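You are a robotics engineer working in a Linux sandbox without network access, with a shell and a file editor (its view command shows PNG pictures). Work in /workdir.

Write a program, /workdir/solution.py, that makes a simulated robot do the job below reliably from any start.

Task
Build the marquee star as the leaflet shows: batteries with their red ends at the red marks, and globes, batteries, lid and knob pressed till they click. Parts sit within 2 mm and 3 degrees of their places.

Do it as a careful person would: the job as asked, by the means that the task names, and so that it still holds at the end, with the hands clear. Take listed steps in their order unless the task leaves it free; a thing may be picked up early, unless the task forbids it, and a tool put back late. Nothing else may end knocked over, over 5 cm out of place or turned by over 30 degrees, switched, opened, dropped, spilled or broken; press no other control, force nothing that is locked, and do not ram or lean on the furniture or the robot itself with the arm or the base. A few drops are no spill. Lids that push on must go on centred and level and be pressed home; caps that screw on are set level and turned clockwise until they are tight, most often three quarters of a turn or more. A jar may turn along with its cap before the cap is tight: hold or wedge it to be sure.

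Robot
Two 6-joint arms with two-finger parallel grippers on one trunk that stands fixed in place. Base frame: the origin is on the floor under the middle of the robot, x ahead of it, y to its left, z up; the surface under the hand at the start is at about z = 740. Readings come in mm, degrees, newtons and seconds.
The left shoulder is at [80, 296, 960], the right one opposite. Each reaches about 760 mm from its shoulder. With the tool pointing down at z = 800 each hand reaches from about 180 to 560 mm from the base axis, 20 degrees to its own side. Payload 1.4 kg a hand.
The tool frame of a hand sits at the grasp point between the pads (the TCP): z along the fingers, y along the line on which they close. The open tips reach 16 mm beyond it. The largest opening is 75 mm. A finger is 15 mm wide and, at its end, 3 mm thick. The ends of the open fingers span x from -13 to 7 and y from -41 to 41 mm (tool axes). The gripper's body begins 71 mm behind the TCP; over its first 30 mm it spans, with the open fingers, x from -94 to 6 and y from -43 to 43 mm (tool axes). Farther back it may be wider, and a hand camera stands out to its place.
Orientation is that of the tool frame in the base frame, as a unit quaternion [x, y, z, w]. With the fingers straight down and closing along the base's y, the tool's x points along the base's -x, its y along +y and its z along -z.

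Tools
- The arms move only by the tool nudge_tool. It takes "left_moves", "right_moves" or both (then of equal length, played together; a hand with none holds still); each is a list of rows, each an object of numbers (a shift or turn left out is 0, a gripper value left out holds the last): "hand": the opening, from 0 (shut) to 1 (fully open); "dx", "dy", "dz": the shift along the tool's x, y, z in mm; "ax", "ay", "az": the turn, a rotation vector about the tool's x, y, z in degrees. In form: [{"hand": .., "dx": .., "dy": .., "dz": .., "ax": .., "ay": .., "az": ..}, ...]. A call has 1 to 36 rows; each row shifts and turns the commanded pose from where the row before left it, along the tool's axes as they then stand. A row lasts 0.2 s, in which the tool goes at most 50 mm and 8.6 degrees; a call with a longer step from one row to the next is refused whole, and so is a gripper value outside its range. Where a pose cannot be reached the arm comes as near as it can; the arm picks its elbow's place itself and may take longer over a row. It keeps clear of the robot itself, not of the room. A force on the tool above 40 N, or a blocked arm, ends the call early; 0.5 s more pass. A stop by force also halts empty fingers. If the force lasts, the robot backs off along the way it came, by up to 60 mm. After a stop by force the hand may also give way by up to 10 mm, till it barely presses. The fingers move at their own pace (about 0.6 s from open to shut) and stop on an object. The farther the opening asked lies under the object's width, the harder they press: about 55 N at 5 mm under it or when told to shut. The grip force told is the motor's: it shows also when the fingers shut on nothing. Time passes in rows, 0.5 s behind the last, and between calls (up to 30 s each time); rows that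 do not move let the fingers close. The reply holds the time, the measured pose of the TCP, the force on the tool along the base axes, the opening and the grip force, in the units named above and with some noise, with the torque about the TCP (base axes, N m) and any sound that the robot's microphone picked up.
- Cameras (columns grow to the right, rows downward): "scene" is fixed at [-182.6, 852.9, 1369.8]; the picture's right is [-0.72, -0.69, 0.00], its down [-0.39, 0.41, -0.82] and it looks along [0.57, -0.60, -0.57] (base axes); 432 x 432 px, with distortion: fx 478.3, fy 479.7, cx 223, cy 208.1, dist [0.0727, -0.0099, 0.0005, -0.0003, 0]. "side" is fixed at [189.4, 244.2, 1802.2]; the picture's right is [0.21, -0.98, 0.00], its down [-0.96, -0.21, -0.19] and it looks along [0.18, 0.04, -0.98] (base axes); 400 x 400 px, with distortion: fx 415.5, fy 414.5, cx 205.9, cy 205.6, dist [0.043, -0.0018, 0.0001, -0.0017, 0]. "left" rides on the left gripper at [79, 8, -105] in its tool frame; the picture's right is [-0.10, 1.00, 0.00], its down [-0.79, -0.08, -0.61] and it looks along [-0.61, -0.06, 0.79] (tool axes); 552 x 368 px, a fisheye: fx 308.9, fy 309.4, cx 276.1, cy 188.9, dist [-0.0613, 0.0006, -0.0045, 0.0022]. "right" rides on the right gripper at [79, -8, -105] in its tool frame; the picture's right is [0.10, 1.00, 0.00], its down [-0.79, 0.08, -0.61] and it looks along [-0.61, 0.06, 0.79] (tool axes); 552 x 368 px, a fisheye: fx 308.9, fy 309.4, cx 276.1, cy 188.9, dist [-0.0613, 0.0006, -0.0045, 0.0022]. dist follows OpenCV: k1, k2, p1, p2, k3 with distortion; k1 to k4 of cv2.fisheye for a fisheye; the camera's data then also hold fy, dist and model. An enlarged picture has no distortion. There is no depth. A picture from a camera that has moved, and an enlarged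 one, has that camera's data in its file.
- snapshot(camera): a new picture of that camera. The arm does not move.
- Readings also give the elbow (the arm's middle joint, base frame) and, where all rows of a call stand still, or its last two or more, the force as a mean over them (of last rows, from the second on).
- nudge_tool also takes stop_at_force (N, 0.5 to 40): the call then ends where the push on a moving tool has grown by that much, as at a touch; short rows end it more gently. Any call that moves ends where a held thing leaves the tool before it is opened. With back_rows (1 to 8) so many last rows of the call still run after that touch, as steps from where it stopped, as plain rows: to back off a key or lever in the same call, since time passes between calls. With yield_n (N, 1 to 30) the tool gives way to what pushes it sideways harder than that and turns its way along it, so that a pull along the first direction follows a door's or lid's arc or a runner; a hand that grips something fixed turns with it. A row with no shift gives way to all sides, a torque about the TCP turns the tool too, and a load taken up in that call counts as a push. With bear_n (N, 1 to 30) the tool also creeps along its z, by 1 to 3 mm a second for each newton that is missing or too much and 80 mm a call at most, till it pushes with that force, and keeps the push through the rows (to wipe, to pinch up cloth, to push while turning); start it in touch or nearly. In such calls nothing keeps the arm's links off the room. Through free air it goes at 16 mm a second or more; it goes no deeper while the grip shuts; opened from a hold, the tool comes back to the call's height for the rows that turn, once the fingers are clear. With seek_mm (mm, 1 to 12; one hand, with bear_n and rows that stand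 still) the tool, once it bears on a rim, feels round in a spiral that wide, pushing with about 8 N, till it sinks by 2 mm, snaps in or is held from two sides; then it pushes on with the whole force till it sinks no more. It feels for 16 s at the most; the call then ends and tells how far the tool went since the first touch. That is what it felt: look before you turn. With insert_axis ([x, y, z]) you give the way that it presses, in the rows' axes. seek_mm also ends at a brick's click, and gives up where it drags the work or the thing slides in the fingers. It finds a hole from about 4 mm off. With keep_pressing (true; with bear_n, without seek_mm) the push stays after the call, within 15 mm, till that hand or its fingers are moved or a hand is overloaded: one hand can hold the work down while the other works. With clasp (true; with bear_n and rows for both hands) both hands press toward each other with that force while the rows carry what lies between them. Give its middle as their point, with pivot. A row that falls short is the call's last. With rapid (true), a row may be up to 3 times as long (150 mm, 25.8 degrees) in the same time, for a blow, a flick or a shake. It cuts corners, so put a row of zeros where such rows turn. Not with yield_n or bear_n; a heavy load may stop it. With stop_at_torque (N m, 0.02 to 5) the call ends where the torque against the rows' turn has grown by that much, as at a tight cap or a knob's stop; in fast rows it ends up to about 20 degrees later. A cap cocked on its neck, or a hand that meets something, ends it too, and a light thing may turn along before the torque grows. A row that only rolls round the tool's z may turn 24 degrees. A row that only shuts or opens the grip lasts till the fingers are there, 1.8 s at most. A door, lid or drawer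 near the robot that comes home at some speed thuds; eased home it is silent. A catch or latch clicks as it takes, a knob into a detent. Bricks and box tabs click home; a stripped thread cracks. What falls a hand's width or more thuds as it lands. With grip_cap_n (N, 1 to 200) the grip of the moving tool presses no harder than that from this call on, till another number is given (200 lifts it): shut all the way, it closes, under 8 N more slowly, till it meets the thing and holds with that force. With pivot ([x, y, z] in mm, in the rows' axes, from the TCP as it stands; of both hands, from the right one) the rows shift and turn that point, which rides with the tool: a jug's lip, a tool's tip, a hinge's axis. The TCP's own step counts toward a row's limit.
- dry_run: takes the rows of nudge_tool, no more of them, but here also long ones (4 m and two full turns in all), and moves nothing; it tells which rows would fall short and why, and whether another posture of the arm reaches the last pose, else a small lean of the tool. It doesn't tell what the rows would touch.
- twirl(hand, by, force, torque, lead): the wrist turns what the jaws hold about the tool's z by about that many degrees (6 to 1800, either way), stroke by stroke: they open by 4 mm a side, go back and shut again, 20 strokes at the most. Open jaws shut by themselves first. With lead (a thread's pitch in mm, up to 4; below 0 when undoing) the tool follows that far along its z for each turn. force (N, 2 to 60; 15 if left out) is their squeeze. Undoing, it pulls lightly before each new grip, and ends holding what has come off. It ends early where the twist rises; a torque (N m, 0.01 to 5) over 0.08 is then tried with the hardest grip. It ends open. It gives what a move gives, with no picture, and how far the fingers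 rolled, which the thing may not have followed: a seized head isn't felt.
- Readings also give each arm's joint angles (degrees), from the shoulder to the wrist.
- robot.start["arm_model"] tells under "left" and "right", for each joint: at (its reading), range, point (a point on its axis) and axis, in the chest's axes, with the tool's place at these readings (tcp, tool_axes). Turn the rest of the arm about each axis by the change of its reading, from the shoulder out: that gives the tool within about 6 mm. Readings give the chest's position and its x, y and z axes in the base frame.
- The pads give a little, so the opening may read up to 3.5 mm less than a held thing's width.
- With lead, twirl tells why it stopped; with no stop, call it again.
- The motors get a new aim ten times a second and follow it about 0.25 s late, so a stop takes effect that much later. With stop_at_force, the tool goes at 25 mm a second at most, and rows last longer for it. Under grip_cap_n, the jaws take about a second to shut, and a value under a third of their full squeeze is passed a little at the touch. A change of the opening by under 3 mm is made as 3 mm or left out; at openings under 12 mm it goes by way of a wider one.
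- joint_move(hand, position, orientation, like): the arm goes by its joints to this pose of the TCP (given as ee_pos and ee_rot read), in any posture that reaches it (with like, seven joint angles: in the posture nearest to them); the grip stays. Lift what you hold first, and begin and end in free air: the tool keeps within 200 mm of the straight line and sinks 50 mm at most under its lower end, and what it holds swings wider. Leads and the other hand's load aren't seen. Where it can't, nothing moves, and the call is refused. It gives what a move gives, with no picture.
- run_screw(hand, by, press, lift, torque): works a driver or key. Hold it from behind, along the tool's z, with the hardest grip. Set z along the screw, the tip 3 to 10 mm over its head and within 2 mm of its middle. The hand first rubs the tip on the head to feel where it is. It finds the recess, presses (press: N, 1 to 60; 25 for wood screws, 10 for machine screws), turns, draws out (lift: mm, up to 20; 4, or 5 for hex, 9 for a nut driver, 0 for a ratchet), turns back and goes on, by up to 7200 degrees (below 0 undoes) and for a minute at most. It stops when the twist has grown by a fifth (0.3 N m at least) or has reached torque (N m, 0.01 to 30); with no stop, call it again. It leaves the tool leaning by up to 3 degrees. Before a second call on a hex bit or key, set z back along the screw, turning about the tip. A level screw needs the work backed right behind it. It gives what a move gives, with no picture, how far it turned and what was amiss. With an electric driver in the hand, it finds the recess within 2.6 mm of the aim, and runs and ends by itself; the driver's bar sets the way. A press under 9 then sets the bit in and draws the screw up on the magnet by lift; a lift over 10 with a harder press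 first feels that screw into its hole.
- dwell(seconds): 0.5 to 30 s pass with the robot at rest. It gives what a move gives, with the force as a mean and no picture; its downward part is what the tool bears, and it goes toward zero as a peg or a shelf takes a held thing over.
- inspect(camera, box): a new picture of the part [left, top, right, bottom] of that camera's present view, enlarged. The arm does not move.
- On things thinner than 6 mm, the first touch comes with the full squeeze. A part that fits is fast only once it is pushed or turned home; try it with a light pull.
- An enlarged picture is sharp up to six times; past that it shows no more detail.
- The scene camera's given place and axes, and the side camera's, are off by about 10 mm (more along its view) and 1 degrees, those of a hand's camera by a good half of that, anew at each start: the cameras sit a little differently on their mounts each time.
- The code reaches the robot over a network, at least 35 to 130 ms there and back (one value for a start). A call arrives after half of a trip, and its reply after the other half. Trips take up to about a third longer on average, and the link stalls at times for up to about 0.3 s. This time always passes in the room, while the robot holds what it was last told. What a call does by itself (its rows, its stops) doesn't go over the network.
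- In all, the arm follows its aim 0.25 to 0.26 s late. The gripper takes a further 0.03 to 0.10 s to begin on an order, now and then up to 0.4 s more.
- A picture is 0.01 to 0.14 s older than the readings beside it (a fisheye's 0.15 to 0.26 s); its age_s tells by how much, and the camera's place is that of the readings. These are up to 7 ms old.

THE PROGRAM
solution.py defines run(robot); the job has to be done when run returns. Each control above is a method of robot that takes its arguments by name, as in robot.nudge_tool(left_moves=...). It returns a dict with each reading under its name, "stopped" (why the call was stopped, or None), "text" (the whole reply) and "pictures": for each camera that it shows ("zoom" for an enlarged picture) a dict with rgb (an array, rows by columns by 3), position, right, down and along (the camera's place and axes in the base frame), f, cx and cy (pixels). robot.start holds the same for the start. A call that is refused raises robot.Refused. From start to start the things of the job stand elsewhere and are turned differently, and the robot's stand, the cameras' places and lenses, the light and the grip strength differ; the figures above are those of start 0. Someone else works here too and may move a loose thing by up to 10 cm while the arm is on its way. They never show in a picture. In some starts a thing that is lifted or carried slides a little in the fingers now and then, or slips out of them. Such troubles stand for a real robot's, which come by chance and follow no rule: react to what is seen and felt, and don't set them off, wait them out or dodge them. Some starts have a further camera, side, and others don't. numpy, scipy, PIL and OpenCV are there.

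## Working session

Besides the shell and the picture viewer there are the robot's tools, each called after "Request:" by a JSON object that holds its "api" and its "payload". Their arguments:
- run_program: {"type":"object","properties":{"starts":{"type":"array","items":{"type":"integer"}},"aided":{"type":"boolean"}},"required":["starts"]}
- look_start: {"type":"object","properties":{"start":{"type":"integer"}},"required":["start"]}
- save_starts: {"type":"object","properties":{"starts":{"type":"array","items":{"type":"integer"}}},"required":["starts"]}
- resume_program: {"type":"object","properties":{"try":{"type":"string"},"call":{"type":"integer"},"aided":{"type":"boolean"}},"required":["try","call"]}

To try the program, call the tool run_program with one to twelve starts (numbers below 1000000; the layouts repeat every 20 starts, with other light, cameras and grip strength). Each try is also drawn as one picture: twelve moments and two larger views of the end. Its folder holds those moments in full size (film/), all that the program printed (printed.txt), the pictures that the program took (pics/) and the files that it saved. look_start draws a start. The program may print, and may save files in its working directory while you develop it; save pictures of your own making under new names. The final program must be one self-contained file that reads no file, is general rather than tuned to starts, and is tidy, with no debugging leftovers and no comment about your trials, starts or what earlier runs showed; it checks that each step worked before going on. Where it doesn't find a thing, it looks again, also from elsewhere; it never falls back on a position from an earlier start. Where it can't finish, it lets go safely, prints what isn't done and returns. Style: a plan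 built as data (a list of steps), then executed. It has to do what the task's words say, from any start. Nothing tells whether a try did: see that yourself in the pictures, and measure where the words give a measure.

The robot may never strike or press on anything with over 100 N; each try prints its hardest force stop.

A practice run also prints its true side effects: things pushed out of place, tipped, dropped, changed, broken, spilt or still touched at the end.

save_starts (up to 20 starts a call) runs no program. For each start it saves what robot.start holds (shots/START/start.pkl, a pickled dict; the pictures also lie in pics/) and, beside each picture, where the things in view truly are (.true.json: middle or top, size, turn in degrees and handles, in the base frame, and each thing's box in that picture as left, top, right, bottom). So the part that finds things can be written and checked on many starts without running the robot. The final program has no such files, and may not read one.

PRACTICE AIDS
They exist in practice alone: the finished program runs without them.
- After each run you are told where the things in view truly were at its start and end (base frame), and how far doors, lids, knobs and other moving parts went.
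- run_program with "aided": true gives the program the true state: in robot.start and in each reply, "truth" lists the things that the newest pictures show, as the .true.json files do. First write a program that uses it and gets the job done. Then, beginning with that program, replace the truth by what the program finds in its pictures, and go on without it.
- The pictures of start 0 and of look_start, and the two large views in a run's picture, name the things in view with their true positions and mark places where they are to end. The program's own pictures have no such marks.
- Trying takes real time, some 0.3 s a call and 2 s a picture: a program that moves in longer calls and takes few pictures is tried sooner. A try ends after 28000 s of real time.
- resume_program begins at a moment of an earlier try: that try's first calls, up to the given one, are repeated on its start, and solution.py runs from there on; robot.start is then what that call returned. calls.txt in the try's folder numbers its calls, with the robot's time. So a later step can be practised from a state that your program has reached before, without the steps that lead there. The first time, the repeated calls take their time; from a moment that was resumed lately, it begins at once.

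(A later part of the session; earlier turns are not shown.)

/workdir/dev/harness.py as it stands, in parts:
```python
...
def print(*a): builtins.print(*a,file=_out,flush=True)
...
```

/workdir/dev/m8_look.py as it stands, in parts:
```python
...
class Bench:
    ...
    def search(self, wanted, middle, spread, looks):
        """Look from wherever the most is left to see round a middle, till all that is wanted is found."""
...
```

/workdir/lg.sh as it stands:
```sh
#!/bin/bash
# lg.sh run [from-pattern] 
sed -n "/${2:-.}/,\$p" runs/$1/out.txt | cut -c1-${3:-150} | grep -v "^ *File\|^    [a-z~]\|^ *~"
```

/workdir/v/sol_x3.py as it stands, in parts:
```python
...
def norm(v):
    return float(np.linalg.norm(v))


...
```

Request:
{"api": "run_program", "payload": {"starts": [0,1,2,3,4,6], "aided": true}}

```text
start 0: the program ran to its end; ended at 1222 s after 510 calls; force stops 0; side effects: none; picture: runs/022_start0/film.png
truly, at the start (base frame, mm): star backboard middle [445.0, 291.0, 751.0], turned -96.0 degrees; glitter liner middle [444.0, 577.0, 775.0], turned -83.0 degrees; star rim middle [445.0, 577.0, 759.0], turned -83.0 degrees; white globe middle [502.0, 121.0, 758.0], turned 145.0 degrees; pink globe middle [514.0, 41.0, 758.0], turned -167.0 degrees; white globe middle [557.0, -65.0, 758.0], turned -52.0 degrees; white globe middle [472.0, 50.0, 761.0], turned -89.0 degrees; pink globe middle [454.0, -2.0, 758.0], turned 62.0 degrees; battery middle [333.0, 72.0, 760.0], turned -89.0 degrees; battery middle [377.0, 73.0, 760.0], turned -89.0 degrees; battery middle [421.0, 74.0, 760.0], turned -89.0 degrees; battery lid middle [356.0, -42.0, 755.0], turned -89.0 degrees; dimmer knob middle [408.0, -34.0, 754.0], turned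 -69.0 degrees; globe tray middle [433.0, 14.0, 749.0], turned -89.0 degrees; star tray middle [439.0, 577.0, 753.0], turned -83.0 degrees; marquee leaflet middle [713.0, 282.0, 873.0], turned -92.0 degrees
truly, at the end (base frame, mm): star backboard middle [438.0, 269.0, 751.0], turned -101.0 degrees; glitter liner middle [473.0, 262.0, 760.0], turned -101.0 degrees; star rim middle [473.0, 261.0, 758.0], turned -101.0 degrees; white globe middle [427.0, 304.0, 769.0], turned -99.0 degrees; pink globe middle [490.0, 311.0, 769.0], turned -36.0 degrees; white globe middle [557.0, -65.0, 758.0], turned -51.0 degrees; white globe middle [516.0, 254.0, 769.0], turned -79.0 degrees; pink globe middle [470.0, 211.0, 769.0], turned -18.0 degrees; battery middle [333.0, 72.0, 760.0], turned -89.0 degrees; battery middle [377.0, 73.0, 760.0], turned -89.0 degrees; battery middle [421.0, 74.0, 760.0], turned -89.0 degrees; battery lid middle [356.0, -42.0, 755.0], turned -89.0 degrees; dimmer knob middle [408.0, -34.0, 754.0], turned -69.0 degrees; star tray middle [439.0, 577.0, 753.0], turned -83.0 degrees
<run_path>.Trouble: it takes too many tries

start 1: the program ran to its end; ended at 1419 s after 603 calls; force stops 0; side effects: none; picture: runs/022_start1/film.png
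truly, at the start (base frame, mm): star backboard middle [324.0, 160.0, 751.0], turned -97.0 degrees; glitter liner middle [326.0, 454.0, 778.0], turned -90.0 degrees; star rim middle [309.0, 460.0, 759.0], turned 54.0 degrees; white globe middle [469.0, -4.0, 752.0], turned -16.0 degrees; pink globe middle [423.0, -192.0, 761.0], turned -98.0 degrees; white globe middle [426.0, -255.0, 758.0], turned 151.0 degrees; white globe middle [411.0, -135.0, 758.0], turned -60.0 degrees; pink globe middle [363.0, -219.0, 761.0], turned -98.0 degrees; battery middle [239.0, -106.0, 760.0], turned -98.0 degrees; battery middle [282.0, -112.0, 760.0], turned -98.0 degrees; battery middle [326.0, -118.0, 760.0], turned -98.0 degrees; battery lid middle [244.0, -188.0, 755.0], turned -111.0 degrees; dimmer knob middle [261.0, -261.0, 754.0], turned 8.0 degrees; globe tray middle [328.0, -179.0, 749.0], turned -98.0 degrees; marquee leaflet middle [644.0, 127.0, 873.0], turned -87.0 degrees; star tray middle [334.0, 451.0, 753.0], turned -78.0 degrees
truly, at the end (base frame, mm): star backboard middle [324.0, 161.0, 751.0], turned -98.0 degrees; glitter liner middle [341.0, 153.0, 760.0], turned 118.0 degrees; star rim middle [342.0, 164.0, 758.0], turned 46.0 degrees; white globe middle [403.0, 150.0, 769.0], turned 107.0 degrees; pink globe middle [373.0, 206.0, 769.0], turned -70.0 degrees; white globe middle [302.0, 132.0, 769.0], turned 108.0 degrees; white globe middle [311.0, 195.0, 769.0], turned 90.0 degrees; pink globe middle [359.0, 104.0, 769.0], turned -120.0 degrees; battery middle [244.0, 186.0, 754.0], turned -98.0 degrees; battery middle [226.0, 189.0, 754.0], turned -98.0 degrees; battery middle [370.0, -13.0, 747.0], turned -60.0 degrees; battery lid middle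 [244.0, -188.0, 755.0], turned -111.0 degrees; dimmer knob middle [261.0, -261.0, 754.0], turned 8.0 degrees; star tray middle [334.0, 451.0, 753.0], turned -78.0 degrees; folded teal t-shirt middle [530.0, -505.0, 771.0], turned -89.0 degrees; folded teal t-shirt middle [540.0, -501.0, 750.0], turned -91.0 degrees
<run_path>.Trouble: it takes too many tries

start 2: the program ran to its end; ended at 806 s after 327 calls; force stops 0; side effects: none; picture: runs/022_start2/film.png
truly, at the start (base frame, mm): star backboard middle [458.0, 93.0, 751.0], turned -94.0 degrees; glitter liner middle [430.0, 366.0, 775.0], turned -97.0 degrees; star rim middle [431.0, 366.0, 759.0], turned -97.0 degrees; white globe middle [502.0, -97.0, 758.0], turned 119.0 degrees; pink globe middle [509.0, -123.0, 758.0], turned -59.0 degrees; white globe middle [566.0, -335.0, 752.0], turned -103.0 degrees; white globe middle [485.0, -145.0, 761.0], turned -86.0 degrees; pink globe middle [489.0, -215.0, 761.0], turned -86.0 degrees; battery middle [345.0, -129.0, 760.0], turned -86.0 degrees; battery middle [389.0, -126.0, 760.0], turned -86.0 degrees; battery middle [433.0, -123.0, 760.0], turned -86.0 degrees; battery lid middle [359.0, -221.0, 755.0], turned -50.0 degrees; dimmer knob middle [427.0, -216.0, 754.0], turned 171.0 degrees; globe tray middle [447.0, -183.0, 749.0], turned -86.0 degrees; star tray middle [426.0, 366.0, 753.0], turned -97.0 degrees; marquee leaflet middle [747.0, 80.0, 873.0], turned -84.0 degrees
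truly, at the end (base frame, mm): star backboard middle [442.0, -12.0, 751.0], turned -148.0 degrees; glitter liner middle [465.0, -32.0, 760.0], turned -77.0 degrees; star rim middle [460.0, -52.0, 766.0], turned -148.0 degrees; white globe middle [499.0, -178.0, 758.0], turned 114.0 degrees; pink globe middle [502.0, -205.0, 758.0], turned -66.0 degrees; white globe middle [563.0, -445.0, 752.0], turned 91.0 degrees; white globe middle [465.0, -80.0, 769.0], turned -74.0 degrees; pink globe middle [470.0, -296.0, 761.0], turned -94.0 degrees; battery middle [339.0, -189.0, 760.0], turned -95.0 degrees; battery middle [382.0, -193.0, 760.0], turned -94.0 degrees; battery middle [425.0, -196.0, 760.0], turned -93.0 degrees; battery lid middle [342.0, -280.0, 755.0], turned -57.0 degrees; dimmer knob middle [411.0, -285.0, 754.0], turned 164.0 degrees; star tray middle [426.0, 366.0, 753.0], turned -97.0 degrees; globe tray middle [432.0, -259.0, 749.0], turned -94.0 degrees
<run_path>.Trouble: it takes too many tries

start 3: the program ran to its end; ended at 554 s after 247 calls; force stops 0; side effects: none; picture: runs/022_start3/film.png
truly, at the start (base frame, mm): star backboard middle [468.0, 95.0, 751.0], turned -90.0 degrees; glitter liner middle [477.0, 374.0, 781.0], turned -77.0 degrees; star rim middle [489.0, 380.0, 759.0], turned -124.0 degrees; white globe middle [608.0, -108.0, 758.0], turned 151.0 degrees; pink globe middle [589.0, -163.0, 758.0], turned 88.0 degrees; white globe middle [565.0, -358.0, 753.0], turned -13.0 degrees; white globe middle [553.0, -105.0, 758.0], turned 138.0 degrees; pink globe middle [528.0, -205.0, 758.0], turned -132.0 degrees; battery middle [396.0, -135.0, 760.0], turned -90.0 degrees; battery middle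 [440.0, -135.0, 760.0], turned -90.0 degrees; battery middle [484.0, -135.0, 760.0], turned -90.0 degrees; battery lid middle [404.0, -233.0, 755.0], turned 14.0 degrees; dimmer knob middle [472.0, -222.0, 754.0], turned 98.0 degrees; globe tray middle [495.0, -195.0, 749.0], turned -90.0 degrees; star tray middle [474.0, 374.0, 753.0], turned -82.0 degrees; marquee leaflet middle [757.0, 88.0, 873.0], turned -89.0 degrees
truly, at the end (base frame, mm): star backboard middle [471.0, 97.0, 751.0], turned -91.0 degrees; glitter liner middle [501.0, 105.0, 760.0], turned -19.0 degrees; star rim middle [500.0, 87.0, 758.0], turned -163.0 degrees; white globe middle [608.0, -108.0, 758.0], turned 151.0 degrees; pink globe middle [462.0, -268.0, 761.0], turned 70.0 degrees; white globe middle [551.0, 95.0, 769.0], turned 82.0 degrees; white globe middle [554.0, -104.0, 758.0], turned 138.0 degrees; pink globe middle [515.0, 147.0, 769.0], turned 41.0 degrees; battery middle [396.0, -135.0, 760.0], turned -90.0 degrees; battery middle [440.0, -135.0, 760.0], turned -90.0 degrees; battery middle [484.0, -135.0, 760.0], turned -90.0 degrees; battery lid middle [404.0, -233.0, 755.0], turned 14.0 degrees; dimmer knob middle [472.0, -222.0, 754.0], turned 98.0 degrees; star tray middle [474.0, 374.0, 753.0], turned -82.0 degrees
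<run_path>.Trouble: it takes too many tries

start 4: the program ran to its end; ended at 1420 s after 602 calls; force stops 0; side effects: ms knob is still touched; picture: runs/022_start4/film.png
truly, at the start (base frame, mm): star backboard middle [446.0, 240.0, 751.0], turned -90.0 degrees; glitter liner middle [436.0, 532.0, 775.0], turned -101.0 degrees; star rim middle [436.0, 532.0, 759.0], turned -101.0 degrees; white globe middle [492.0, 0.0, 758.0], turned -103.0 degrees; pink globe middle [547.0, -9.0, 758.0], turned -163.0 degrees; white globe middle [535.0, -163.0, 758.0], turned 102.0 degrees; white globe middle [471.0, -38.0, 761.0], turned -88.0 degrees; pink globe middle [473.0, -108.0, 761.0], turned -88.0 degrees; battery middle [331.0, -17.0, 760.0], turned -88.0 degrees; battery middle [375.0, -15.0, 760.0], turned -88.0 degrees; battery middle [419.0, -14.0, 760.0], turned -88.0 degrees; battery lid middle [355.0, -131.0, 755.0], turned -88.0 degrees; dimmer knob middle [450.0, -151.0, 754.0], turned -88.0 degrees; globe tray middle [432.0, -74.0, 749.0], turned -88.0 degrees; marquee leaflet middle [737.0, 241.0, 873.0], turned -94.0 degrees; star tray middle [431.0, 533.0, 753.0], turned -101.0 degrees
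truly, at the end (base frame, mm): star backboard middle [472.0, -36.0, 765.0], turned -30.0 degrees; glitter liner middle [491.0, -5.0, 772.0], turned -30.0 degrees; star rim middle [491.0, -5.0, 770.0], turned -30.0 degrees; white globe middle [513.0, 33.0, 779.0], turned 27.0 degrees; pink globe middle [539.0, -25.0, 778.0], turned 136.0 degrees; white globe middle [492.0, -68.0, 782.0], turned 84.0 degrees; white globe middle [437.0, -36.0, 785.0], turned 94.0 degrees; pink globe middle [450.0, 26.0, 783.0], turned 8.0 degrees; battery middle [400.0, -132.0, 774.0], turned -30.0 degrees; battery middle [410.0, -117.0, 773.0], turned -32.0 degrees; battery middle [419.0, -101.0, 773.0], turned -30.0 degrees; battery lid middle [410.0, -117.0, 785.0], turned -30.0 degrees; dimmer knob middle [462.0, -147.0, 775.0], turned -81.0 degrees; globe tray middle [413.0, -181.0, 749.0], turned -102.0 degrees; star tray middle [431.0, 533.0, 753.0], turned -101.0 degrees; folded teal t-shirt middle [640.0, -403.0, 750.0], turned -82.0 degrees
<run_path>.Trouble: it takes too many tries

start 6: the program ran to its end; ended at 1397 s after 590 calls; force stops 0; side effects: none; picture: runs/022_start6/film.png
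truly, at the start (base frame, mm): star backboard middle [511.0, 83.0, 751.0], turned -85.0 degrees; glitter liner middle [450.0, 387.0, 781.0], turned -72.0 degrees; star rim middle [437.0, 365.0, 759.0], turned 71.0 degrees; white globe middle [561.0, -114.0, 761.0], turned -79.0 degrees; pink globe middle [545.0, -189.0, 758.0], turned 29.0 degrees; white globe middle [616.0, -233.0, 759.0], turned -134.0 degrees; white globe middle [514.0, -135.0, 758.0], turned 57.0 degrees; pink globe middle [495.0, -291.0, 758.0], turned 141.0 degrees; battery middle [373.0, -160.0, 760.0], turned -79.0 degrees; battery middle [416.0, -152.0, 760.0], turned -79.0 degrees; battery middle [459.0, -143.0, 760.0], turned -79.0 degrees; battery lid middle [406.0, -263.0, 755.0], turned 87.0 degrees; dimmer knob middle [465.0, -239.0, 754.0], turned -115.0 degrees; globe tray middle [481.0, -200.0, 749.0], turned -79.0 degrees; star tray middle [461.0, 377.0, 753.0], turned -91.0 degrees
truly, at the end (base frame, mm): star backboard middle [491.0, 61.0, 751.0], turned -95.0 degrees; glitter liner middle [520.0, 50.0, 760.0], turned -167.0 degrees; star rim middle [521.0, 68.0, 758.0], turned -23.0 degrees; white globe middle [599.0, -161.0, 759.0], turned 125.0 degrees; pink globe middle [529.0, 7.0, 769.0], turned -131.0 degrees; white globe middle [476.0, 95.0, 769.0], turned 119.0 degrees; white globe middle [570.0, 54.0, 769.0], turned -45.0 degrees; pink globe middle [538.0, 109.0, 769.0], turned 81.0 degrees; battery middle [374.0, -160.0, 760.0], turned -79.0 degrees; battery middle [417.0, -154.0, 760.0], turned -82.0 degrees; battery middle [460.0, -144.0, 760.0], turned -79.0 degrees; battery lid middle [406.0, -264.0, 755.0], turned 87.0 degrees; dimmer knob middle [466.0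, -240.0, 754.0], turned -115.0 degrees; star tray middle [461.0, 377.0, 753.0], turned -91.0 degrees
<run_path>.Trouble: it takes too many tries
```

```bash
cd /workdir; sort -k2 -n v/mem.txt | tail -1; cat > tr.sh <<'E'
#!/bin/bash
# tr.sh run : troubles in short
for d in runs/$1*; do echo "== $d"; grep -v "^ *[0-9]* *[0-9.]* \(  \|[a-zL]\|CHECK\)" $d/out.txt | grep -v "yaw.*axis\|^ *File\|^    \|^$\|heard: snap$\|Traceback\|first touch" | sed 's/^ *\([0-9]*\) *[0-9.]* DONE \([0-9]*\).*/D\2@\1/' | cut -c1-${2:-170} | uniq -c | sed 's/^ *1 //' | tr '\n' '|' ; echo; done
E
chmod +x tr.sh; ./tr.sh 022
```

```text
20:43:23 1604 2380 1.70 19
== runs/022_start0
D0@89|D1@110|D2@132|pink globe on the left: the hand does not get to its place|D3@209| 233  532.8 REPLY stopped in row 8 (right hand): the held thing left the tool; the commanded pose is now the measured one|pink globe on the right: stopped in row 8 (right hand): the held thing left the tool; the commanded pose is now the measured one|pink globe on the right: the pink globe is not where it was|D4@346| 366  908.1 REPLY left hand out of reach, approached as far as the arm can: row 6 (row 6: the arm would meet the robot's body; short by 4.0 mm and 5.0 degrees)|white globe at the lower left: the arm fell short| 380  943.1 REPLY left hand out of reach, approached as far as the arm can: row 7 (row 7: the arm would meet the robot's body; short by 4.0 mm and 5.0 degrees)|white globe at the lower left: the arm fell short| 394  977.4 REPLY left hand out of reach, approached as far as the arm can: row 8 (row 8: the arm would meet the robot's body; short by 4.0 mm and 5.0 degrees)|white globe at the lower left: the arm fell short| 408 1012.4 REPLY left hand out of reach, approached as far as the arm can: row 7 (row 7: the arm would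 meet the robot's body; short by 4.0 mm and 5.0 degrees)|white globe at the lower left: the arm fell short| 421 1044.7 REPLY left hand out of reach, approached as far as the arm can: row 7 (row 7: the arm would meet the robot's body; short by 3.0 mm and 4.0 degrees)|white globe at the lower left: the arm fell short|white globe at the lower left: the white globe is not where it was|D5@479|     14 white globe at the lower right: no hand can get at the white globe|<run_path>.Trouble: it takes too many tries|real 1791.2798273563385 cpu 200.762181035|
== runs/022_start1
D0@124|D1@145|D2@179|D3@199|D4@223|D5@259|D6@298|D7@327|D8@351|     13 lower battery: the battery is not in the hand as it should be|<run_path>.Trouble: it takes too many tries|real 2281.852400302887 cpu 195.648240084|
== runs/022_start2
D0@99|D1@120|white globe at the top: the white globe sits awkwardly in the hand|white globe at the top: the backboard is not where it was|white globe at the top: the backboard is not in sight|white globe at the top: the backboard is not where it was|white globe at the top: the backboard is not in sight|white globe at the top: the backboard is not where it was|white globe at the top: the backboard is not in sight|white globe at the top: the backboard is not where it was|white globe at the top: the backboard is not in sight|white globe at the top: the backboard is not where it was|white globe at the top: the backboard is not in sight|white globe at the top: the backboard is not where it was|<run_path>.Trouble: it takes too many tries|real 1284.8869335651398 cpu 157.875886898|
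== runs/022_start3
D0@96|D1@119|D2@158|D3@196| 218  521.1 REPLY stopped in row 34 (right hand): the held thing left the tool; the commanded pose is now the measured one|pink globe on the right: stopped in row 34 (right hand): the held thing left the tool; the commanded pose is now the measured one|     12 pink globe on the right: no hand can get at the pink globe|<run_path>.Trouble: it takes too many tries|real 867.4014530181885 cpu 118.814671699|
== runs/022_start4
D0@126|D1@145|D2@193|D3@214|D4@268|white globe at the lower left: no hand can get at the white globe|D5@323|white globe at the lower right: no hand can get at the white globe|D6@381|D7@407|D8@433|D9@461|D10@482|     14 dimmer knob: the hand does not get to its place|      3 withdrawing: the hand does not get to its place|<run_path>.Trouble: it takes too many tries|real 2588.884789943695 cpu 172.73107151|
== runs/022_start6
D0@99|D1@122|white globe at the top: the hand does not get to its place|      4 white globe at the top: the white globe is not in the hand as it should be|white globe at the top: the white globe is not where it was|white globe at the top: the hand does not get to its place|D2@312|D3@371|pink globe on the right: the hand does not get to its place|D4@455|D5@494|     14 white globe at the lower right: no hand can get at the white globe|<run_path>.Trouble: it takes too many tries|real 2327.4046654701233 cpu 274.661960191|
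```

```bash
cd /workdir; ./lg.sh 022_start4 "DONE 10" 170 | head -60; echo; ./lg.sh 022_start2 "DONE 1 " 170 | head -70
```

```text
 482 1090.1 DONE 10 battery lid
 483 1091.2 CHECKPOINT c11
 483 1091.2 LEG dimmer knob: right cost 3.4 last True w 18 take [ 443.2  -149.13  765.25] z [ 0.38 -0.14 -0.92] put [341.92 188.32 773.52] z [ 0.2   0.35 -0.91]
 486 1101.9 sight knob share 1.00 length 41 off [ 0.48 -1.17 -1.23 -0.46 -0.16 -3.17] at [ 448.49 -152.04  742.09] axis [0.01 0.01 1.  ] error 3.9 hue 0.13 [f186]
 486 1101.9 sight knob share 1.00 length 70 off [ 0.4  -1.17  2.72 -0.6  -0.31 -2.84] at [ 448.43 -152.04  746.05] axis [0.   0.01 1.  ] error -0.0 hue 0.12 [f187]
 486 1101.9 take changes by [-1.6  -0.78 -2.16  0.43 -0.49 -0.19] cost 3.5
 487 1105.5    settle 0 [-0.91  0.02 -0.36] turn 0.30
 488 1107.3 gripped width 16.2 for 18 miss [-1.01 -0.21 -0.79] force [-0.59 -0.67  1.57]
 489 1110.0 lifted width 16.2 force [ 0.9  0.2 -0.7]
 491 1115.7 board share 0.87 length 1338 off [-1.28 -1.9  -1.41 -0.68  0.05 -0.15] [f188]
 492 1115.7 held knob share 0.98 length 41 off [-0.57  0.42  0.06  0.56  1.38  0.48] in tool [ 3.69  0.13 21.84] [f189]
 492 1115.7 seat share 0.90 length 320 off [-0.28 -0.02 -0.09  0.04 -0.05 -0.03] [f190]
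 492 1115.7 put changes by [ 0.37  2.39  1.   -0.42 -1.14  0.2 ] cost 1.2 miss [ 2.24 -1.66 40.34] turn 1.4
 493 1119.5    settle 0 [-1.19 -1.03  0.07] turn 0.38
 494 1122.3    settle 1 [-0.45 -2.09 -1.77] turn 0.49
 495 1125.1    settle 2 [ 0.53  0.48 -0.57] turn 0.40
 496 1125.1 held knob share 1.00 length 40 off [-0.03  0.02  0.06 -0.   -0.02 -0.06] in tool [ 3.7   0.14 21.78] [f191]
 496 1125.1 seat share 0.97 length 265 off [-0.23  0.11 -0.19  0.   -0.04 -0.06] [f192]
 496 1125.1 put changes by [-0.27  0.13  0.36  0.02  0.06 -0.01] cost 1.2 miss [ 0.44  0.1  12.65] turn 0.4
 497 1127.4 down miss [2.02 4.11 8.29] force [-0.4 -1.1  3.6]
 498 1128.8 bear miss [2.12 3.4  7.61] force [-0.23 -1.32  6.16]
 499 1145.8 REPLY the right tool went since the first touch: [0.6, 0.4, -0.3]
 499 1145.8 sought miss [3.7  3.43 6.78] force [-1.02 -1.51  9.27]
 500 1147.2 relaxed miss [3.77 3.51 6.8 ] force [-1.55 -1.97  7.78]
 502 1148.8 board share 0.88 length 1012 off [ 2.82  1.13 -3.04 -0.9  -0.07 -0.11] [f193]
 503 1148.8 held knob share 1.00 length 39 off [-0.3   0.07 -0.05  0.48  2.62 -0.2 ] in tool [ 4.43  0.07 21.  ] [f194]
 503 1148.8 seat share 0.95 length 256 off [-0.6   0.16 -0.39  0.05 -0.12 -0.06] [f195]
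 503 1148.8 put changes by [ 1.52 -2.04  1.24 -0.39 -2.42  0.19] cost 0.8 miss [2.64 3.67 9.2 ] turn 0.9
 504 1152.1    settle 0 [-0.36 -1.12 -4.87] turn 0.51
 505 1154.9    settle 1 [-2.16 -4.87 -4.52] turn 1.32
 506 1157.7    settle 2 [-1.95 -5.4  -4.32] turn 1.41
 507 1160.6    settle 3 [-1.82 -5.02 -4.28] turn 1.24
 508 1163.4    settle 4 [-1.79 -5.13 -4.33] turn 1.08
dimmer knob: the hand does not get to its place
 511 1175.3    settle 0 [-0.14 -0.94  0.24] turn 0.45
 512 1176.9    touch 7.9 force [-0.4  0.   0.9]
 513 1178.5    touch 3.1 force [-0.7 -1.   2.5]
 514 1180.1    touch 0.4 force [-1.8 -0.8  6. ]
 514 1180.1 set down miss [ 3.47  0.75 -4.12] force [-1.8 -0.8  6. ]
 516 1184.6 LEG dimmer knob: right cost 1.7 last True w 18 take [ 445.1  -149.85  767.62] z [ 0.43 -0.1  -0.89] put [339.06 189.35 771.13] z [ 0.37  0.32 -0.87]
 518 1187.5 sight knob share 1.00 length 43 off [-0.11 -0.21 -2.94 -0.36 -0.23 -0.12] at [ 449.84 -151.24  743.07] axis [ 0.06 -0.    1.  ] error 2.9 hue 0.12 [f196]
 518 1187.5 sight knob share 1.00 length 47 off [ 0.48 -0.26 -0.58 -0.4  -0.32 -0.1 ] at [ 450.57 -151.35  745.39] axis [ 0.06 -0.    1.  ] error 0.6 hue 0.12 [f197]
 518 1187.5 take changes by [-0.28 -0.05  0.18  0.29 -0.39 -0.17] cost 3.7
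 519 1191.2    settle 0 [0.58 0.47 0.09] turn 0.26
 520 1193.0 gripped width 16.4 for 18 miss [ 0.63  0.55 -0.48] force [-0.15 -0.14  1.02]
 521 1195.6 lifted width 16.4 force [ 0.7  0.4 -1.9]
 523 1200.8 board share 0.87 length 1157 off [-1.64 -0.54 -0.72 -0.6   0.27  0.09] [f198]
 524 1200.8 held knob share 0.98 length 43 off [ 0.16  0.16 -0.23 -0.35 -1.18 -0.41] in tool [ 5.41  0.17 21.82] [f199]
 524 1200.8 seat share 0.96 length 232 off [-0.64  0.19 -0.45 -0.01 -0.08  0.1 ] [f200]
 524 1200.8 put changes by [-2.34  1.24 -0.85 -0.28  1.03  0.15] cost 0.9 miss [ 0.06 -1.6  42.12] turn 1.3
 525 1204.6    settle 0 [ 0.73 -0.78 -1.4 ] turn 0.52
 526 1207.5    settle 1 [ 0.69 -1.28 -1.58] turn 0.14
 527 1210.3    settle 2 [1.21 0.92 1.34] turn 0.18
 528 1213.1    settle 3 [-1.07 -0.79 -1.84] turn 0.39
 529 1215.9    settle 4 [-0.14  0.42 -0.05] turn 0.24
 530 1215.9 held knob share 1.00 length 41 off [ 0.05 -0.03  0.11 -0.15 -0.66 -0.27] in tool [ 5.32  0.15 21.75] [f201]
 530 1215.9 seat share 0.94 length 208 off [-0.15 -0.29 -0.33 -0.03 -0.06 -0.01] [f202]
 530 1215.9 put changes by [ 0.    0.35  0.27 -0.01  0.74  0.01] cost 1.0 miss [ 0.21  0.24 13.25] turn 0.8
 531 1217.9 down miss [2.7  5.21 8.24] force [-1.1 -2.6  4.2]
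 532 1219.3 bear miss [2.68 4.27 7.33] force [-0.87 -1.65  6.63]

 120  233.7 DONE 1 rim round the liner
 121  235.0 CHECKPOINT c2
 121  235.0 LEG white globe at the top: left cost 4.0 last True w 24.6 take [ 477.58 -144.38  771.43] z [ 0.39 -0.42 -0.82] put [539.46  94.45 779.51] z [-0.04 -0.58 -0.8
 123  244.4 neck 20.8 tilt 0 bearing 24 upright 20.8 rival 8.8
 123  244.4 sight white globe share 0.96 length 90 off [ 2.63  4.74  2.68  0.    0.   21.  ] at [ 484.66 -144.55  764.28] axis [0. 0. 1.] error -0.7 hue 0.08 [f061]
 123  244.4 take changes by [ 0.44  5.06 -2.75 -0.   -0.    0.  ] cost inf
 123  244.4 LEG white globe at the top: right cost 4.6 last True w 24.6 take [ 478.84 -147.14  769.96] z [ 0.65  0.29 -0.71] put [537.42  81.4  776.09] z [ 0.17  0.68 -0.
 126  265.2 neck 24.7 tilt 0 bearing 24 upright 24.7 rival 2.2
 126  265.2 sight white globe share 1.00 length 67 off [-3.28 -1.08 -2.63  0.    0.    0.  ] at [ 482.1  -146.87  760.97] axis [0. 0. 1.] error 2.6 hue 0.07 [f062]
 126  265.2 neck 24.7 tilt 0 bearing 24 upright 24.7 rival 1.8
 126  265.2 sight white globe share 1.00 length 70 off [-3.24 -1.08 -0.01  0.    0.    0.  ] at [ 482.14 -146.85  763.59] axis [0. 0. 1.] error 0.0 hue 0.06 [f063]
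 126  265.2 take changes by [ 2.29 -1.08 -2.29  0.    0.   -0.  ] cost 4.7
 127  269.4    settle 0 [-0.59 -0.88 -1.14] turn 0.20
 128  271.1 gripped width 23.0 for 24.6 miss [-0.66 -1.14 -1.83] force [-0.2  -0.29  1.5 ]
 129  273.7 lifted width 23.0 force [-0.1 -0.9 -0.8]
 131  278.5 board share 0.87 length 1216 off [-0.59 -2.08 -1.62 -0.52  0.05 -0.04] [f064]
 132  278.5 held white globe share 0.88 length 75 off [ 1.35  0.2  -0.65  0.58  1.5   0.3 ] in tool [-1.94  0.19 10.23] [f065]
 132  278.5 seat share 0.78 length 50 off [ 0.31 -0.58  0.03 -0.01  0.02 -0.16] [f066]
 132  278.5 put changes by [ 2.78  2.26 -1.32  0.19 -1.59 -0.17] cost 3.9 miss [ 2.39  2.59 42.34] turn 1.6
 133  282.4    settle 0 [ 0.53 -0.14  1.16] turn 0.29
 134  282.4 held white globe share 0.86 length 72 off [ 0.18  0.04 -0.1  -0.51  2.15 -0.13] in tool [-1.99  0.23 10.43] [f067]
 134  282.4 seat share 0.59 length 41 off [-0.87 -0.07 -0.56 -0.01  0.08  0.14] [f068]
 134  282.4 put changes by [ 0.45 -0.08 -0.11 -0.33 -2.15  0.39] cost 4.2 miss [ 0.53 -0.64 13.08] turn 1.9
 135  285.6    settle 0 [-0.95 -0.78 -3.88] turn 0.49
 136  288.3    settle 1 [1.14 0.31 1.64] turn 0.29
 137  291.1    settle 2 [-1.64 -0.66 -1.69] turn 0.55
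 138  293.8    settle 3 [1.31 0.42 0.58] turn 0.37
 139  296.6    settle 4 [-1.11 -0.21 -0.88] turn 0.27
 140  296.6 held white globe share 0.80 length 59 off [-0.07  0.02 -0.01 -0.29  1.39 -0.1 ] in tool [-1.93  0.25 10.38] [f069]
 140  296.6 seat share 0.62 length 43 off [-0.45 -0.19 -0.42 -0.01  0.04  0.07] [f070]
 140  296.6 put changes by [ 0.22  0.22  0.73 -0.2  -1.42  0.24] cost inf miss [-1.01 -1.24 11.54] turn 1.3
 141  299.8    settle 0 [-1.64 -1.51 -2.1 ] turn 0.38
 142  302.6    settle 1 [0.72 0.58 3.66] turn 0.23
 143  305.3    settle 2 [-0.7  -0.02  0.33] turn 0.23
 144  305.3 held white globe share 0.80 length 62 off [-0.01 -0.03  0.02  0.16 -0.13 -0.13] in tool [-1.94  0.22 10.36] [f071]
 144  305.3 seat share 0.68 length 42 off [-0.41 -0.2  -0.34 -0.01 -0.    0.01] [f072]
 144  305.3 put changes by [ 0.    0.31  0.54  0.1   0.13 -0.12] cost inf miss [-0.55 -0.43 12.69] turn 0.2
 145  307.5 down miss [1.98 2.13 8.  ] force [-3.7 -3.6  4.7]
 146  308.8 bear miss [2.38 0.98 6.88] force [-2.5  -2.11  6.5 ]
 147  325.5 REPLY the right tool went since the first touch: [0.1, 0.4, -0.3]
 147  325.5 sought miss [4.65 1.1  5.51] force [-1.39 -1.94  9.16]
 148  326.9 relaxed miss [4.87 0.94 5.68] force [-0.46 -0.06  9.11]
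 150  328.4 board share 0.75 length 428 off [ 1.92  2.97 -5.25 -1.01 -0.59  0.06] [f073]
 151  328.4 held white globe share 0.90 length 43 off [-0.37 -0.02  0.09  0.65  1.79  0.32] in tool [-3.71  0.38 12.62] [f074]
 151  328.4 seat share 0.85 length 14 off [ 0.12 -0.43 -0.4   0.02 -0.06  0.09] [f075]
 151  328.4 put changes by [ 5.44 -3.15 -0.55  0.23 -0.97 -0.27] cost inf miss [ 2.12  3.46 10.07] turn 6.1
white globe at the top: the white globe sits awkwardly in the hand
 154  340.7    settle 0 [ 0.08 -0.38 -0.61] turn 0.40
 155  342.3    touch 4.2 force [-0.3 -0.5  1.6]
 156  343.8    touch 0.5 force [-1.6 -1.4  4.3]
 156  343.8 set down miss [4.2  0.28 1.96] force [-1.6 -1.4  4.3]
 158  348.5 LEG white globe at the top: right cost 5.1 last False w 24.6 take [ 488.58 -145.92  775.6 ] z [ 0.  0. -1.] put [462.  -86.  775.6] z [ 0.  0. -1.]
 160  362.1 neck 6.9 tilt 3 bearing 129 upright 5.1 rival 0.3
 160  362.1 sight white globe share 0.77 length 79 off [ -0.35  -4.94   1.21   0.     0.   129.  ] at [ 488.23 -150.85  764.81] axis [0. 0. 1.] error -1.2 hue 0.03 [f076]
 160  362.1 take changes by [ 4.76 -1.36  0.    0.    0.    0.  ] cost 3.0
 161  365.9    settle 0 [-0.53 -0.27 -0.5 ] turn 0.37
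 162  367.7 gripped width 23.0 for 24.6 miss [-0.41 -0.14 -0.68] force [-0.85 -0.52  0.57]
 163  370.2 lifted width 23.0 force [ 0.3  0.8 -1.1]
 165  373.5 held white globe share 0.55 length 68 off [-0.14  0.56 -0.51 -1.99  1.27 -0.  ] in tool [ 0.11  0.09 12.01] [f077]
 165  373.5 slipped? share 0.77 length 58 off [ -0.1    0.52  -0.57 -17.49 -10.69  -0.43] [f078]
 165  373.5 set-down changes by [-4.27 -0.15  0.71 -0.18 20.41  0.  ] costs [ inf  inf 0.85 0.  ] tilt 0
 166  377.4    settle 0 [0.21 1.32 1.75] turn 0.24
 167  378.9    touch 0.6 force [-1.   1.7  3.7]
 167  378.9 set down miss [0.59 1.31 8.13] force [-1.   1.7  3.7]
 169  383.9 LEG white globe at the top: left cost 1.9 last True w 24.6 take [460.79 -76.25 774.48] z [ 0.21 -0.37 -0.91] put [539.35  92.09 775.73] z [-0.05 -0.43 -0.9 ]
 172  400.0 neck 19.9 tilt 0 bearing 24 upright 19.9 rival 9.2
 172  400.0 sight white globe share 0.86 length 74 off [-2.23  4.35  8.92  0.    0.   24.  ] at [461.1  -76.3  772.52] axis [0. 0. 1.] error -8.9 hue 0.34 [f079]
 172  400.0 neck 19.9 tilt 0 bearing 24 upright 19.9 rival 9.2
 172  400.0 sight white globe share 0.91 length 75 off [-2.37  4.57  0.22  0.    0.   24.  ] at [460.96 -76.08 763.82] axis [0. 0. 1.] error -0.2 hue 0.17 [f080]
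 172  400.0 take changes by [ 4.66  0.23 -2.17  0.   -0.   -0.  ] cost 3.5
```

```bash
cd /workdir; cat > ins.py <<'E'
import re,sys,glob,numpy as np
def vec(s): return np.array([float(x) for x in s.replace(',',' ').split()])
S=[]
for d in sorted(glob.glob(f'runs/{sys.argv[1]}*')):
    line=''; seq=[]
    for l in open(d+'/out.txt'):
        m=re.search(r'settle (\d) \[(.*?)\]',l)
        if m:
            if m[1]=='0' and seq: S.append(seq); seq=[]
            seq.append(vec(m[2]))
        if ' LEG ' in l:
            m=re.search(r'LEG (.*?): (\w+) cost (\S+) last (\w+).*put \[(.*?)\] z \[(.*?)\]',l); p,z=vec(m[5]),vec(m[6])
            sh=np.array([60,300 if m[2]=='left' else -300]); r=p[:2]-sh; R=np.linalg.norm(r); r/=R
            head=f"{d[-2:]} {l[:4]} {m[1].split()[1 if 'globe' in m[1] or 'dimmer' in m[1] or 'batt' in m[1] or 'gli' in m[1] else 0][:5]:5} {m[2][0]} c{m[3]} R{R:.0f} lean r{np.degrees(np.arcsin(z[:2]@r)):3.0f} t{np.degrees(np.arcsin(z[1]*r[0]-z[0]*r[1])):3.0f}"
        m=re.search(r'put changes.*miss \[(.*?)\]',l)
        if m: pre=vec(m[1])
        m=re.search(r'(down|bear|sought|relaxed) miss \[(.*?)\]',l)
        if m:
            v=vec(m[2])
            if m[1]=='down':
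                if line: print(line)
                line=head+' pre %4.1f %4.1f'%tuple(pre[:2])
            if m[1]!='relaxed': line+=f' {m[1][0]}[%4.1f %4.1f %4.1f]'%tuple(v)
        if line and 'snap' in l: line+=' SNAP'
        m=re.search(r'press (\d+)',l)
        if m and line: line+=' p'+m[1]
        m=re.search(r'check .*share (\S+).*off \[(.*?)\]',l)
        if m and line: line+=' chk %s '%m[1]+' '.join('%.1f'%x for x in vec(m[2]))
        if ' LEG ' in l and line: print(line); line=''
    if line: print(line)
P=np.array([np.r_[s[i],s[i+1]] for s in S for i in range(len(s)-1) if np.abs(s[i]).max()<5 and np.abs(s[i+1]).max()<5])
print('pairs',len(P),'slope',[round((P[:,k]@P[:,k+3])/(P[:,k]@P[:,k]),2) for k in range(3)],'rms',np.sqrt((P**2).mean(0)).round(2),'first',np.sqrt(np.median(np.array([s[0] for s in S])**2,0)).round(2)*1.48)
E
python3 ins.py 022
```

```text
t0   66 liner l c0.4 R412 lean r  0 t  0 pre -0.5  0.4 d[-0.5  0.1  0.1] b[-0.9  0.3 -0.3] chk 0.99 -0.1 0.8 1.2 0.1 -0.1 -0.2
t0   90 rim   l c0.1 R366 lean r -1 t -0 pre  0.0  0.4 d[ 0.4 -0.2  0.3] b[-1.2 -0.9 -0.7] chk 0.91 -0.5 0.1 -0.4 0.1 0.3 0.0
t0  111 globe l c0.0 R466 lean r  0 t -0 pre  0.6  0.1 d[ 0.3 -0.9  2.9] b[-0.5  0.0  2.3] p8 SNAP p13
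t0  133 globe l c8.0 R353 lean r  6 t-34 pre  0.6  0.1 d[-1.3 -0.7  4.7]
t0  147 globe l c0.3 R436 lean r -1 t  0 pre  0.6  0.2 d[ 2.1  0.2  8.3] b[ 1.4  0.7  8.0] s[ 1.4  1.0  7.5]
t0  147 globe l c0.3 R436 lean r -1 t  0 pre  2.5  0.4 d[-2.0  0.1  3.5]
t0  181 globe l c0.3 R435 lean r  0 t  0 pre -0.3 -0.5 d[-0.0 -0.3  2.1] b[-0.5  0.4  1.7] p8 SNAP p13
t0  210 globe l c9.8 R475 lean r  9 t-12 pre -0.3 -0.5 d[-1.7  0.3  3.3]
t0  321 globe l c0.1 R418 lean r  4 t  1 pre  0.1  0.5 d[ 0.5 -0.7  1.0] b[ 0.2  0.8  0.7] p8 SNAP p13
t0  347 globe l c14.3 R290 lean r -5 t-14 pre  0.1  0.5 d[ 0.6 -1.9  1.5]
t0  360 globe l c6.4 R286 lean r 12 t 27 pre  0.1  0.5 d[ 0.5  1.7  1.5]
t0  373 globe l c6.8 R286 lean r 12 t 27 pre  0.1  0.5 d[ 0.4  1.7  2.0]
t0  387 globe l c6.8 R286 lean r 12 t 27 pre  0.1  0.5 d[ 1.2  0.1  0.4]
t0  401 globe l c6.8 R286 lean r 12 t 27 pre  0.1  0.5 d[ 0.6  0.2  2.3]
t0  415 globe l c6.7 R286 lean r 12 t 27 pre  0.1  0.5 d[ 1.7  0.2  2.2]
t0  438 globe r c6.8 R508 lean r  7 t 29 pre  0.1  0.5 d[-0.3  1.4 -5.7]
t0  456 globe l c0.1 R368 lean r  3 t  3 pre  0.3 -0.3 d[ 0.1 -0.0  1.1] b[-0.5  1.6  0.8] p8 SNAP p13
t1  102 liner l c0.1 R324 lean r  0 t  0 pre -0.2 -0.4 d[-0.4 -0.4 -0.1] b[-0.6 -0.3 -0.3] chk 0.94 0.0 -0.5 1.0 -0.1 0.2 0.1
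t1  125 rim   l c0.0 R315 lean r  0 t  0 pre -0.1 -0.1 d[ 0.3 -0.4 -0.7] b[-0.3 -1.0 -1.2] chk 0.86 -0.1 0.0 -0.3 0.0 0.3 -0.4
t1  146 globe r c7.1 R423 lean r  5 t-35 pre -0.1 -0.1 d[ 2.8  3.1  2.1]
t1  159 globe l c0.0 R377 lean r  0 t  0 pre  0.1  0.1 d[ 0.1 -0.6  1.7] b[ 0.3  0.7  1.4] p8 SNAP p13
t1  180 globe l c3.6 R322 lean r 34 t -6 pre  0.2 -0.5 d[ 0.6 -0.5  0.6] b[ 0.2  0.5  0.3] p8 SNAP p13
t1  203 globe r c0.8 R503 lean r 12 t-15 pre  0.1 -0.3 d[ 0.3  0.1  1.4] b[ 0.9 -1.1  1.1] p8 SNAP p13
t1  224 globe r c7.5 R423 lean r  5 t-35 pre  0.1 -0.3 d[ 1.6  2.2  2.0]
t1  236 globe l c0.2 R275 lean r  0 t  0 pre -0.6 -0.3 d[-0.1 -0.8  1.5] b[ 0.1  0.6  1.4] p8 SNAP p13
t1  260 globe r c9.4 R417 lean r 35 t 30 pre -0.6 -0.3 d[ 1.6  1.3 -2.4]
t1  275 globe l c0.2 R296 lean r  8 t -6 pre  0.6 -0.5 d[ 0.7 -0.5  1.1] b[ 0.7  0.2  1.0] p8 SNAP p13
t1  299 batte l c1.5 R202 lean r -0 t -0 pre -0.0  0.2 d[-0.1  0.3  8.6] chk 0.82 0.0 -1.0 9.0 2.8 0.3 -0.1 p8 SNAP p13
t1  328 batte l c1.5 R220 lean r -5 t -2 pre -0.1 -0.2 d[-0.2 -0.1  8.7] chk 0.95 0.1 -0.3 7.4 0.3 -1.1 -0.6 p8 SNAP p13
t1  352 batte r c5.1 R428 lean r  0 t  0 pre -0.1 -0.2 d[-1.1 -1.5 -2.5]
t1  365 batte l c1.4 R186 lean r -5 t -3 pre  0.3  1.1 d[ 0.1 -0.3  1.3]
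t1  384 batte l c1.5 R186 lean r -6 t -3 pre  0.5  1.0 d[ 0.6 -0.5  1.2]
t1  402 batte l c1.5 R186 lean r -5 t -3 pre  0.3  1.6 d[ 0.7 -0.1  1.3]
t1  420 batte l c1.6 R186 lean r -5 t -3 pre -0.8  0.8 d[-0.5  0.0  0.9]
t1  438 batte l c1.4 R186 lean r -5 t -2 pre -1.4  0.0 d[ 0.0 -0.1  1.1]
t1  457 batte l c1.3 R186 lean r -5 t -3 pre -0.8  0.4 d[ 0.0  0.3  1.0]
t1  475 batte l c1.4 R186 lean r -5 t -2 pre -1.3  0.3 d[ 0.2 -0.1  1.1]
t1  493 batte l c1.5 R186 lean r -5 t -3 pre -0.9  0.0 d[ 0.1 -0.4  1.6]
t1  510 batte l c1.5 R186 lean r -6 t -3 pre -0.6  0.8 d[-0.9 -0.5  2.0]
t1  529 batte l c1.4 R186 lean r -5 t -3 pre  0.5 -0.2 d[-0.3  0.0  1.2]
t1  547 batte l c1.4 R186 lean r -5 t -3 pre  0.3 -0.1 d[-0.4  0.4  1.1]
t1  564 batte l c1.5 R186 lean r -5 t -2 pre -0.9  0.5 d[-0.3  0.1  1.5]
t1  582 batte l c1.5 R186 lean r -5 t -2 pre -1.1 -0.3 d[ 0.7 -0.9  1.1]
t2   72 liner l c0.0 R472 lean r  0 t  0 pre  0.5  0.5 d[ 0.7 -0.1  0.1] b[ 0.4  1.2 -0.7] chk 1.00 -0.5 -0.5 0.7 -0.2 0.1 -0.1
t2  100 rim   l c0.0 R450 lean r -1 t -0 pre  0.1  0.1 d[ 0.6 -1.3 -2.8] b[-0.1 -0.4 -5.4] chk 0.82 -0.8 0.1 -0.9 1.2 -0.1 -0.2
t2  123 globe r c4.6 R611 lean r 34 t 25 pre -0.6 -0.4 d[ 2.0  2.1  8.0] b[ 2.4  1.0  6.9] s[ 4.7  1.1  5.5]
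t2  123 globe r c4.6 R611 lean r 34 t 25 pre  2.1  3.5 d[ 4.2  0.3  2.0]
t2  158 globe r c5.1 R455 lean r  0 t  0 pre  2.1  3.5 d[ 0.6  1.3  8.1]
t2  169 globe l c1.9 R522 lean r  7 t-24 pre  2.1  3.5 d[ 0.8 -0.5  9.0]
t2  198 globe l c1.9 R522 lean r  7 t-24 pre  2.1  3.5 d[ 1.5 -0.5  9.0]
t2  226 globe l c1.9 R522 lean r  7 t-24 pre  2.1  3.5 d[ 1.0 -1.2  9.0]
t2  255 globe l c1.9 R522 lean r  7 t-24 pre  2.1  3.5 d[-0.3 -1.5  8.8]
t2  283 globe l c1.9 R522 lean r  7 t-24 pre  2.1  3.5 d[-0.3 -0.6  8.8]
t2  311 globe l c1.9 R522 lean r  7 t-24 pre  2.1  3.5 d[ 0.1 -0.4  9.0]
t3   74 liner l c0.0 R481 lean r  0 t  0 pre -0.2  0.3 d[ 0.8 -0.2  0.1] b[ 0.5  1.4 -1.1] chk 0.99 -0.4 -0.6 0.7 -0.3 0.1 0.0
t3   97 rim   l c0.0 R433 lean r  0 t -0 pre -0.1  0.7 d[ 1.1  0.7 -3.7] b[-0.2  1.0 -6.0] chk 0.79 0.6 -0.1 -0.6 0.0 -0.1 0.2
t3  120 globe r c11.0 R445 lean r -1 t-15 pre -0.1  0.7 d[ 0.8  0.4 -0.3]
t3  135 globe r c7.3 R621 lean r 35 t 30 pre -0.1  0.2 d[ 1.0  1.3  5.9] b[ 0.2 -1.0 -0.7] p8 SNAP p13
t3  159 globe r c7.3 R414 lean r  3 t-35 pre -0.1  0.2 d[ 1.3  1.4  1.2]
t3  174 globe l c0.1 R474 lean r  5 t  0 pre -0.3  0.2 d[ 0.3 -0.0  1.6] b[ 0.3  0.4  0.5] p8 SNAP p13
t3  197 globe r c11.3 R451 lean r -1 t-20 pre -0.3  0.2 d[-0.4 -0.1 -0.4]
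t4  103 liner l c0.0 R416 lean r  0 t  0 pre  0.1 -0.3 d[ 0.9 -0.4  0.2] b[ 0.5 -0.4 -0.4] chk 0.99 0.3 -0.5 1.2 0.1 -0.2 0.2
t4  127 rim   l c0.1 R385 lean r  0 t -0 pre -0.6  0.0 d[ 0.0 -0.1 -0.5] b[-1.2 -0.9 -1.2] chk 0.93 -0.3 0.3 -0.4 -0.0 0.4 -0.1
t4  146 globe l c10.4 R455 lean r 10 t-22 pre -0.6  0.0 d[ 0.3 -0.4 -3.1]
t4  158 globe r c7.7 R507 lean r 11 t-33 pre -0.6  0.0 d[ 1.9  0.6  3.4]
t4  173 globe l c0.1 R470 lean r -1 t -0 pre -0.3  0.1 d[ 0.3  0.3  1.8] b[-0.0  1.9  0.9] p8 SNAP p13
t4  194 globe l c1.9 R423 lean r 28 t -9 pre -0.3  0.2 d[-0.2  0.5  1.3] b[-0.9  1.8  0.7] p8 SNAP p13
t4  217 globe r c12.7 R425 lean r -4 t 14 pre -0.3  0.2 d[ 0.7  0.9 -4.3]
t4  233 globe r c6.8 R345 lean r-11 t 33 pre -0.3  0.2 d[ 2.2  2.1 -0.3]
t4  247 globe l c0.1 R442 lean r  4 t  2 pre -0.2 -0.2 d[ 0.4  0.1  1.1] b[ 0.1  0.6  0.4] p8 SNAP p13
t4  297 globe l c0.9 R368 lean r  8 t 18 pre -1.0 -0.3 d[-0.5 -0.2  1.4] b[-1.1 -0.0  1.1] p8 SNAP p13
t4  333 globe r c11.5 R470 lean r  7 t 13 pre -1.0 -0.3 d[-0.4  0.0 -3.7]
t4  348 globe l c6.7 R481 lean r  5 t 29 pre -1.0 -0.3 d[-1.1 -0.8  0.1]
t4  361 globe l c0.1 R379 lean r  3 t -4 pre  0.6  0.2 d[ 0.4  0.3  1.1] b[ 0.0  0.6  0.8] p8 SNAP p13
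t4  382 batte l c0.6 R288 lean r  1 t -6 pre  0.2 -0.6 d[-0.3 -0.4  7.7] chk 0.93 0.8 -0.9 5.9 0.0 -1.0 -0.0 p8 SNAP p13
t4  408 batte l c1.1 R305 lean r  6 t  1 pre  0.3 -0.0 d[-0.9  0.1  8.1] chk 0.95 0.1 -1.1 7.5 -0.9 -0.2 -0.5 p8 SNAP p13
t4  434 batte l c2.5 R270 lean r  0 t  0 pre -0.6 -0.2 d[-0.5 -0.5  8.3] chk 0.96 0.1 -0.8 7.7 -0.0 -2.0 -0.5 p8 SNAP p13
t4  462 lid   l c0.8 R287 lean r  3 t-18 pre  0.3  0.1 d[ 0.5  0.4  0.9] b[ 0.4  1.1  0.8] p8 SNAP p13
t4  483 knob  r c3.4 R564 lean r 24 t  0 pre  0.4  0.1 d[ 2.0  4.1  8.3] b[ 2.1  3.4  7.6] s[ 3.7  3.4  6.8]
t4  483 knob  r c3.4 R564 lean r 24 t  0 pre  2.6  3.7 d[ 3.5  0.8 -4.1]
t4  516 knob  r c1.7 R563 lean r 27 t -9 pre  0.2  0.2 d[ 2.7  5.2  8.2] b[ 2.7  4.3  7.3] s[ 4.2  4.7  7.1] SNAP
t6   79 liner l c0.7 R519 lean r 18 t -4 pre -0.1 -0.6 d[ 0.2 -0.6 -1.0] b[ 0.3  0.5 -1.5] chk 0.98 0.4 0.2 1.3 0.3 0.3 -0.0
t6  100 rim   l c0.1 R477 lean r -0 t -1 pre  0.6  0.1 d[ 0.7 -0.6 -1.5] b[-0.5  0.5 -4.2] chk 0.93 0.4 -0.3 -0.4 0.1 0.3 -0.0
t6  123 globe l c6.7 R564 lean r 24 t-35 pre -0.3 -0.0 d[ 3.3 -1.6  7.7] b[ 3.4 -1.2  7.0] s[ 5.3  0.2  6.2]
t6  123 globe l c6.7 R564 lean r 24 t-35 pre  5.2 -3.5 d[ 1.7 -1.3 -1.3]
t6  156 globe l c6.6 R561 lean r 39 t 18 pre  5.2 -3.5 d[ 0.5 -0.7 -1.1]
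t6  173 globe l c6.7 R573 lean r 41 t 15 pre  5.2 -3.5 d[-0.0 -0.5 -1.3]
t6  188 globe l c6.7 R573 lean r 41 t 15 pre  5.2 -3.5 d[-0.0  0.4 -1.4]
t6  203 globe l c6.6 R574 lean r 41 t 14 pre  5.2 -3.5 d[ 2.5 -3.4  4.1]
t6  230 globe r c14.3 R376 lean r  7 t 13 pre  5.2 -3.5 d[-1.1  1.0 -0.9]
t6  242 globe l c11.0 R529 lean r 12 t-33 pre  5.2 -3.5 d[-1.2 -0.5  2.7]
t6  256 globe l c4.5 R576 lean r 28 t  5 pre  0.6 -0.0 d[ 6.3 -3.1  8.9] b[ 5.8 -2.6  8.1] s[ 7.9 -2.4  7.5]
t6  256 globe l c4.5 R576 lean r 28 t  5 pre  6.6 -2.4 d[-0.1  0.2  0.9]
t6  290 globe l c4.6 R576 lean r 28 t  5 pre  0.3  0.3 d[-0.3  0.6  2.9] b[-1.1  0.8  1.7] p8 SNAP p13
t6  315 globe r c9.7 R451 lean r  0 t  0 pre  0.3  0.3 d[-1.5  0.6 -6.3]
t6  331 globe r c7.5 R429 lean r 34 t-26 pre  0.3  0.3 d[ 1.7 -0.1  0.6]
t6  345 globe l c0.5 R508 lean r 15 t  2 pre  0.6  0.7 d[ 1.6 -0.7  1.9] b[ 1.7 -0.2  0.9] p8 SNAP p13
t6  372 globe r c11.4 R444 lean r -2 t-10 pre  0.6  0.7 d[-0.7 -0.9  0.3]
t6  387 globe r c8.0 R442 lean r  7 t 34 pre  0.6  0.7 d[-1.9  2.0 -2.0]
t6  402 globe r c1.8 R566 lean r 29 t -7 pre  0.7 -0.2 d[ 5.9  3.5  8.3] b[ 6.2  2.5  7.6] s[ 7.5  3.0  6.8]
t6  402 globe r c1.8 R566 lean r 29 t -7 pre  8.3  4.1 d[ 4.0  0.6 -1.8]
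t6  431 globe r c1.8 R565 lean r 28 t -7 pre  0.0 -0.4 d[ 0.5  0.5  2.1] b[-0.1 -0.2  0.8] p8 SNAP p13
t6  456 globe r c10.1 R415 lean r  6 t-34 pre  0.0 -0.4 d[ 1.6  5.2  4.4]
t6  468 globe l c0.2 R462 lean r  0 t  5 pre  0.5 -0.9 d[ 0.5 -0.5  0.7] b[ 0.4  0.8  0.1] p8 SNAP p13
pairs 96 slope [np.float64(0.01), np.float64(-0.03), np.float64(0.2)] rms [1.3  0.99 1.67 1.08 0.86 1.49] first [0.8584 0.8288 0.9028]
```

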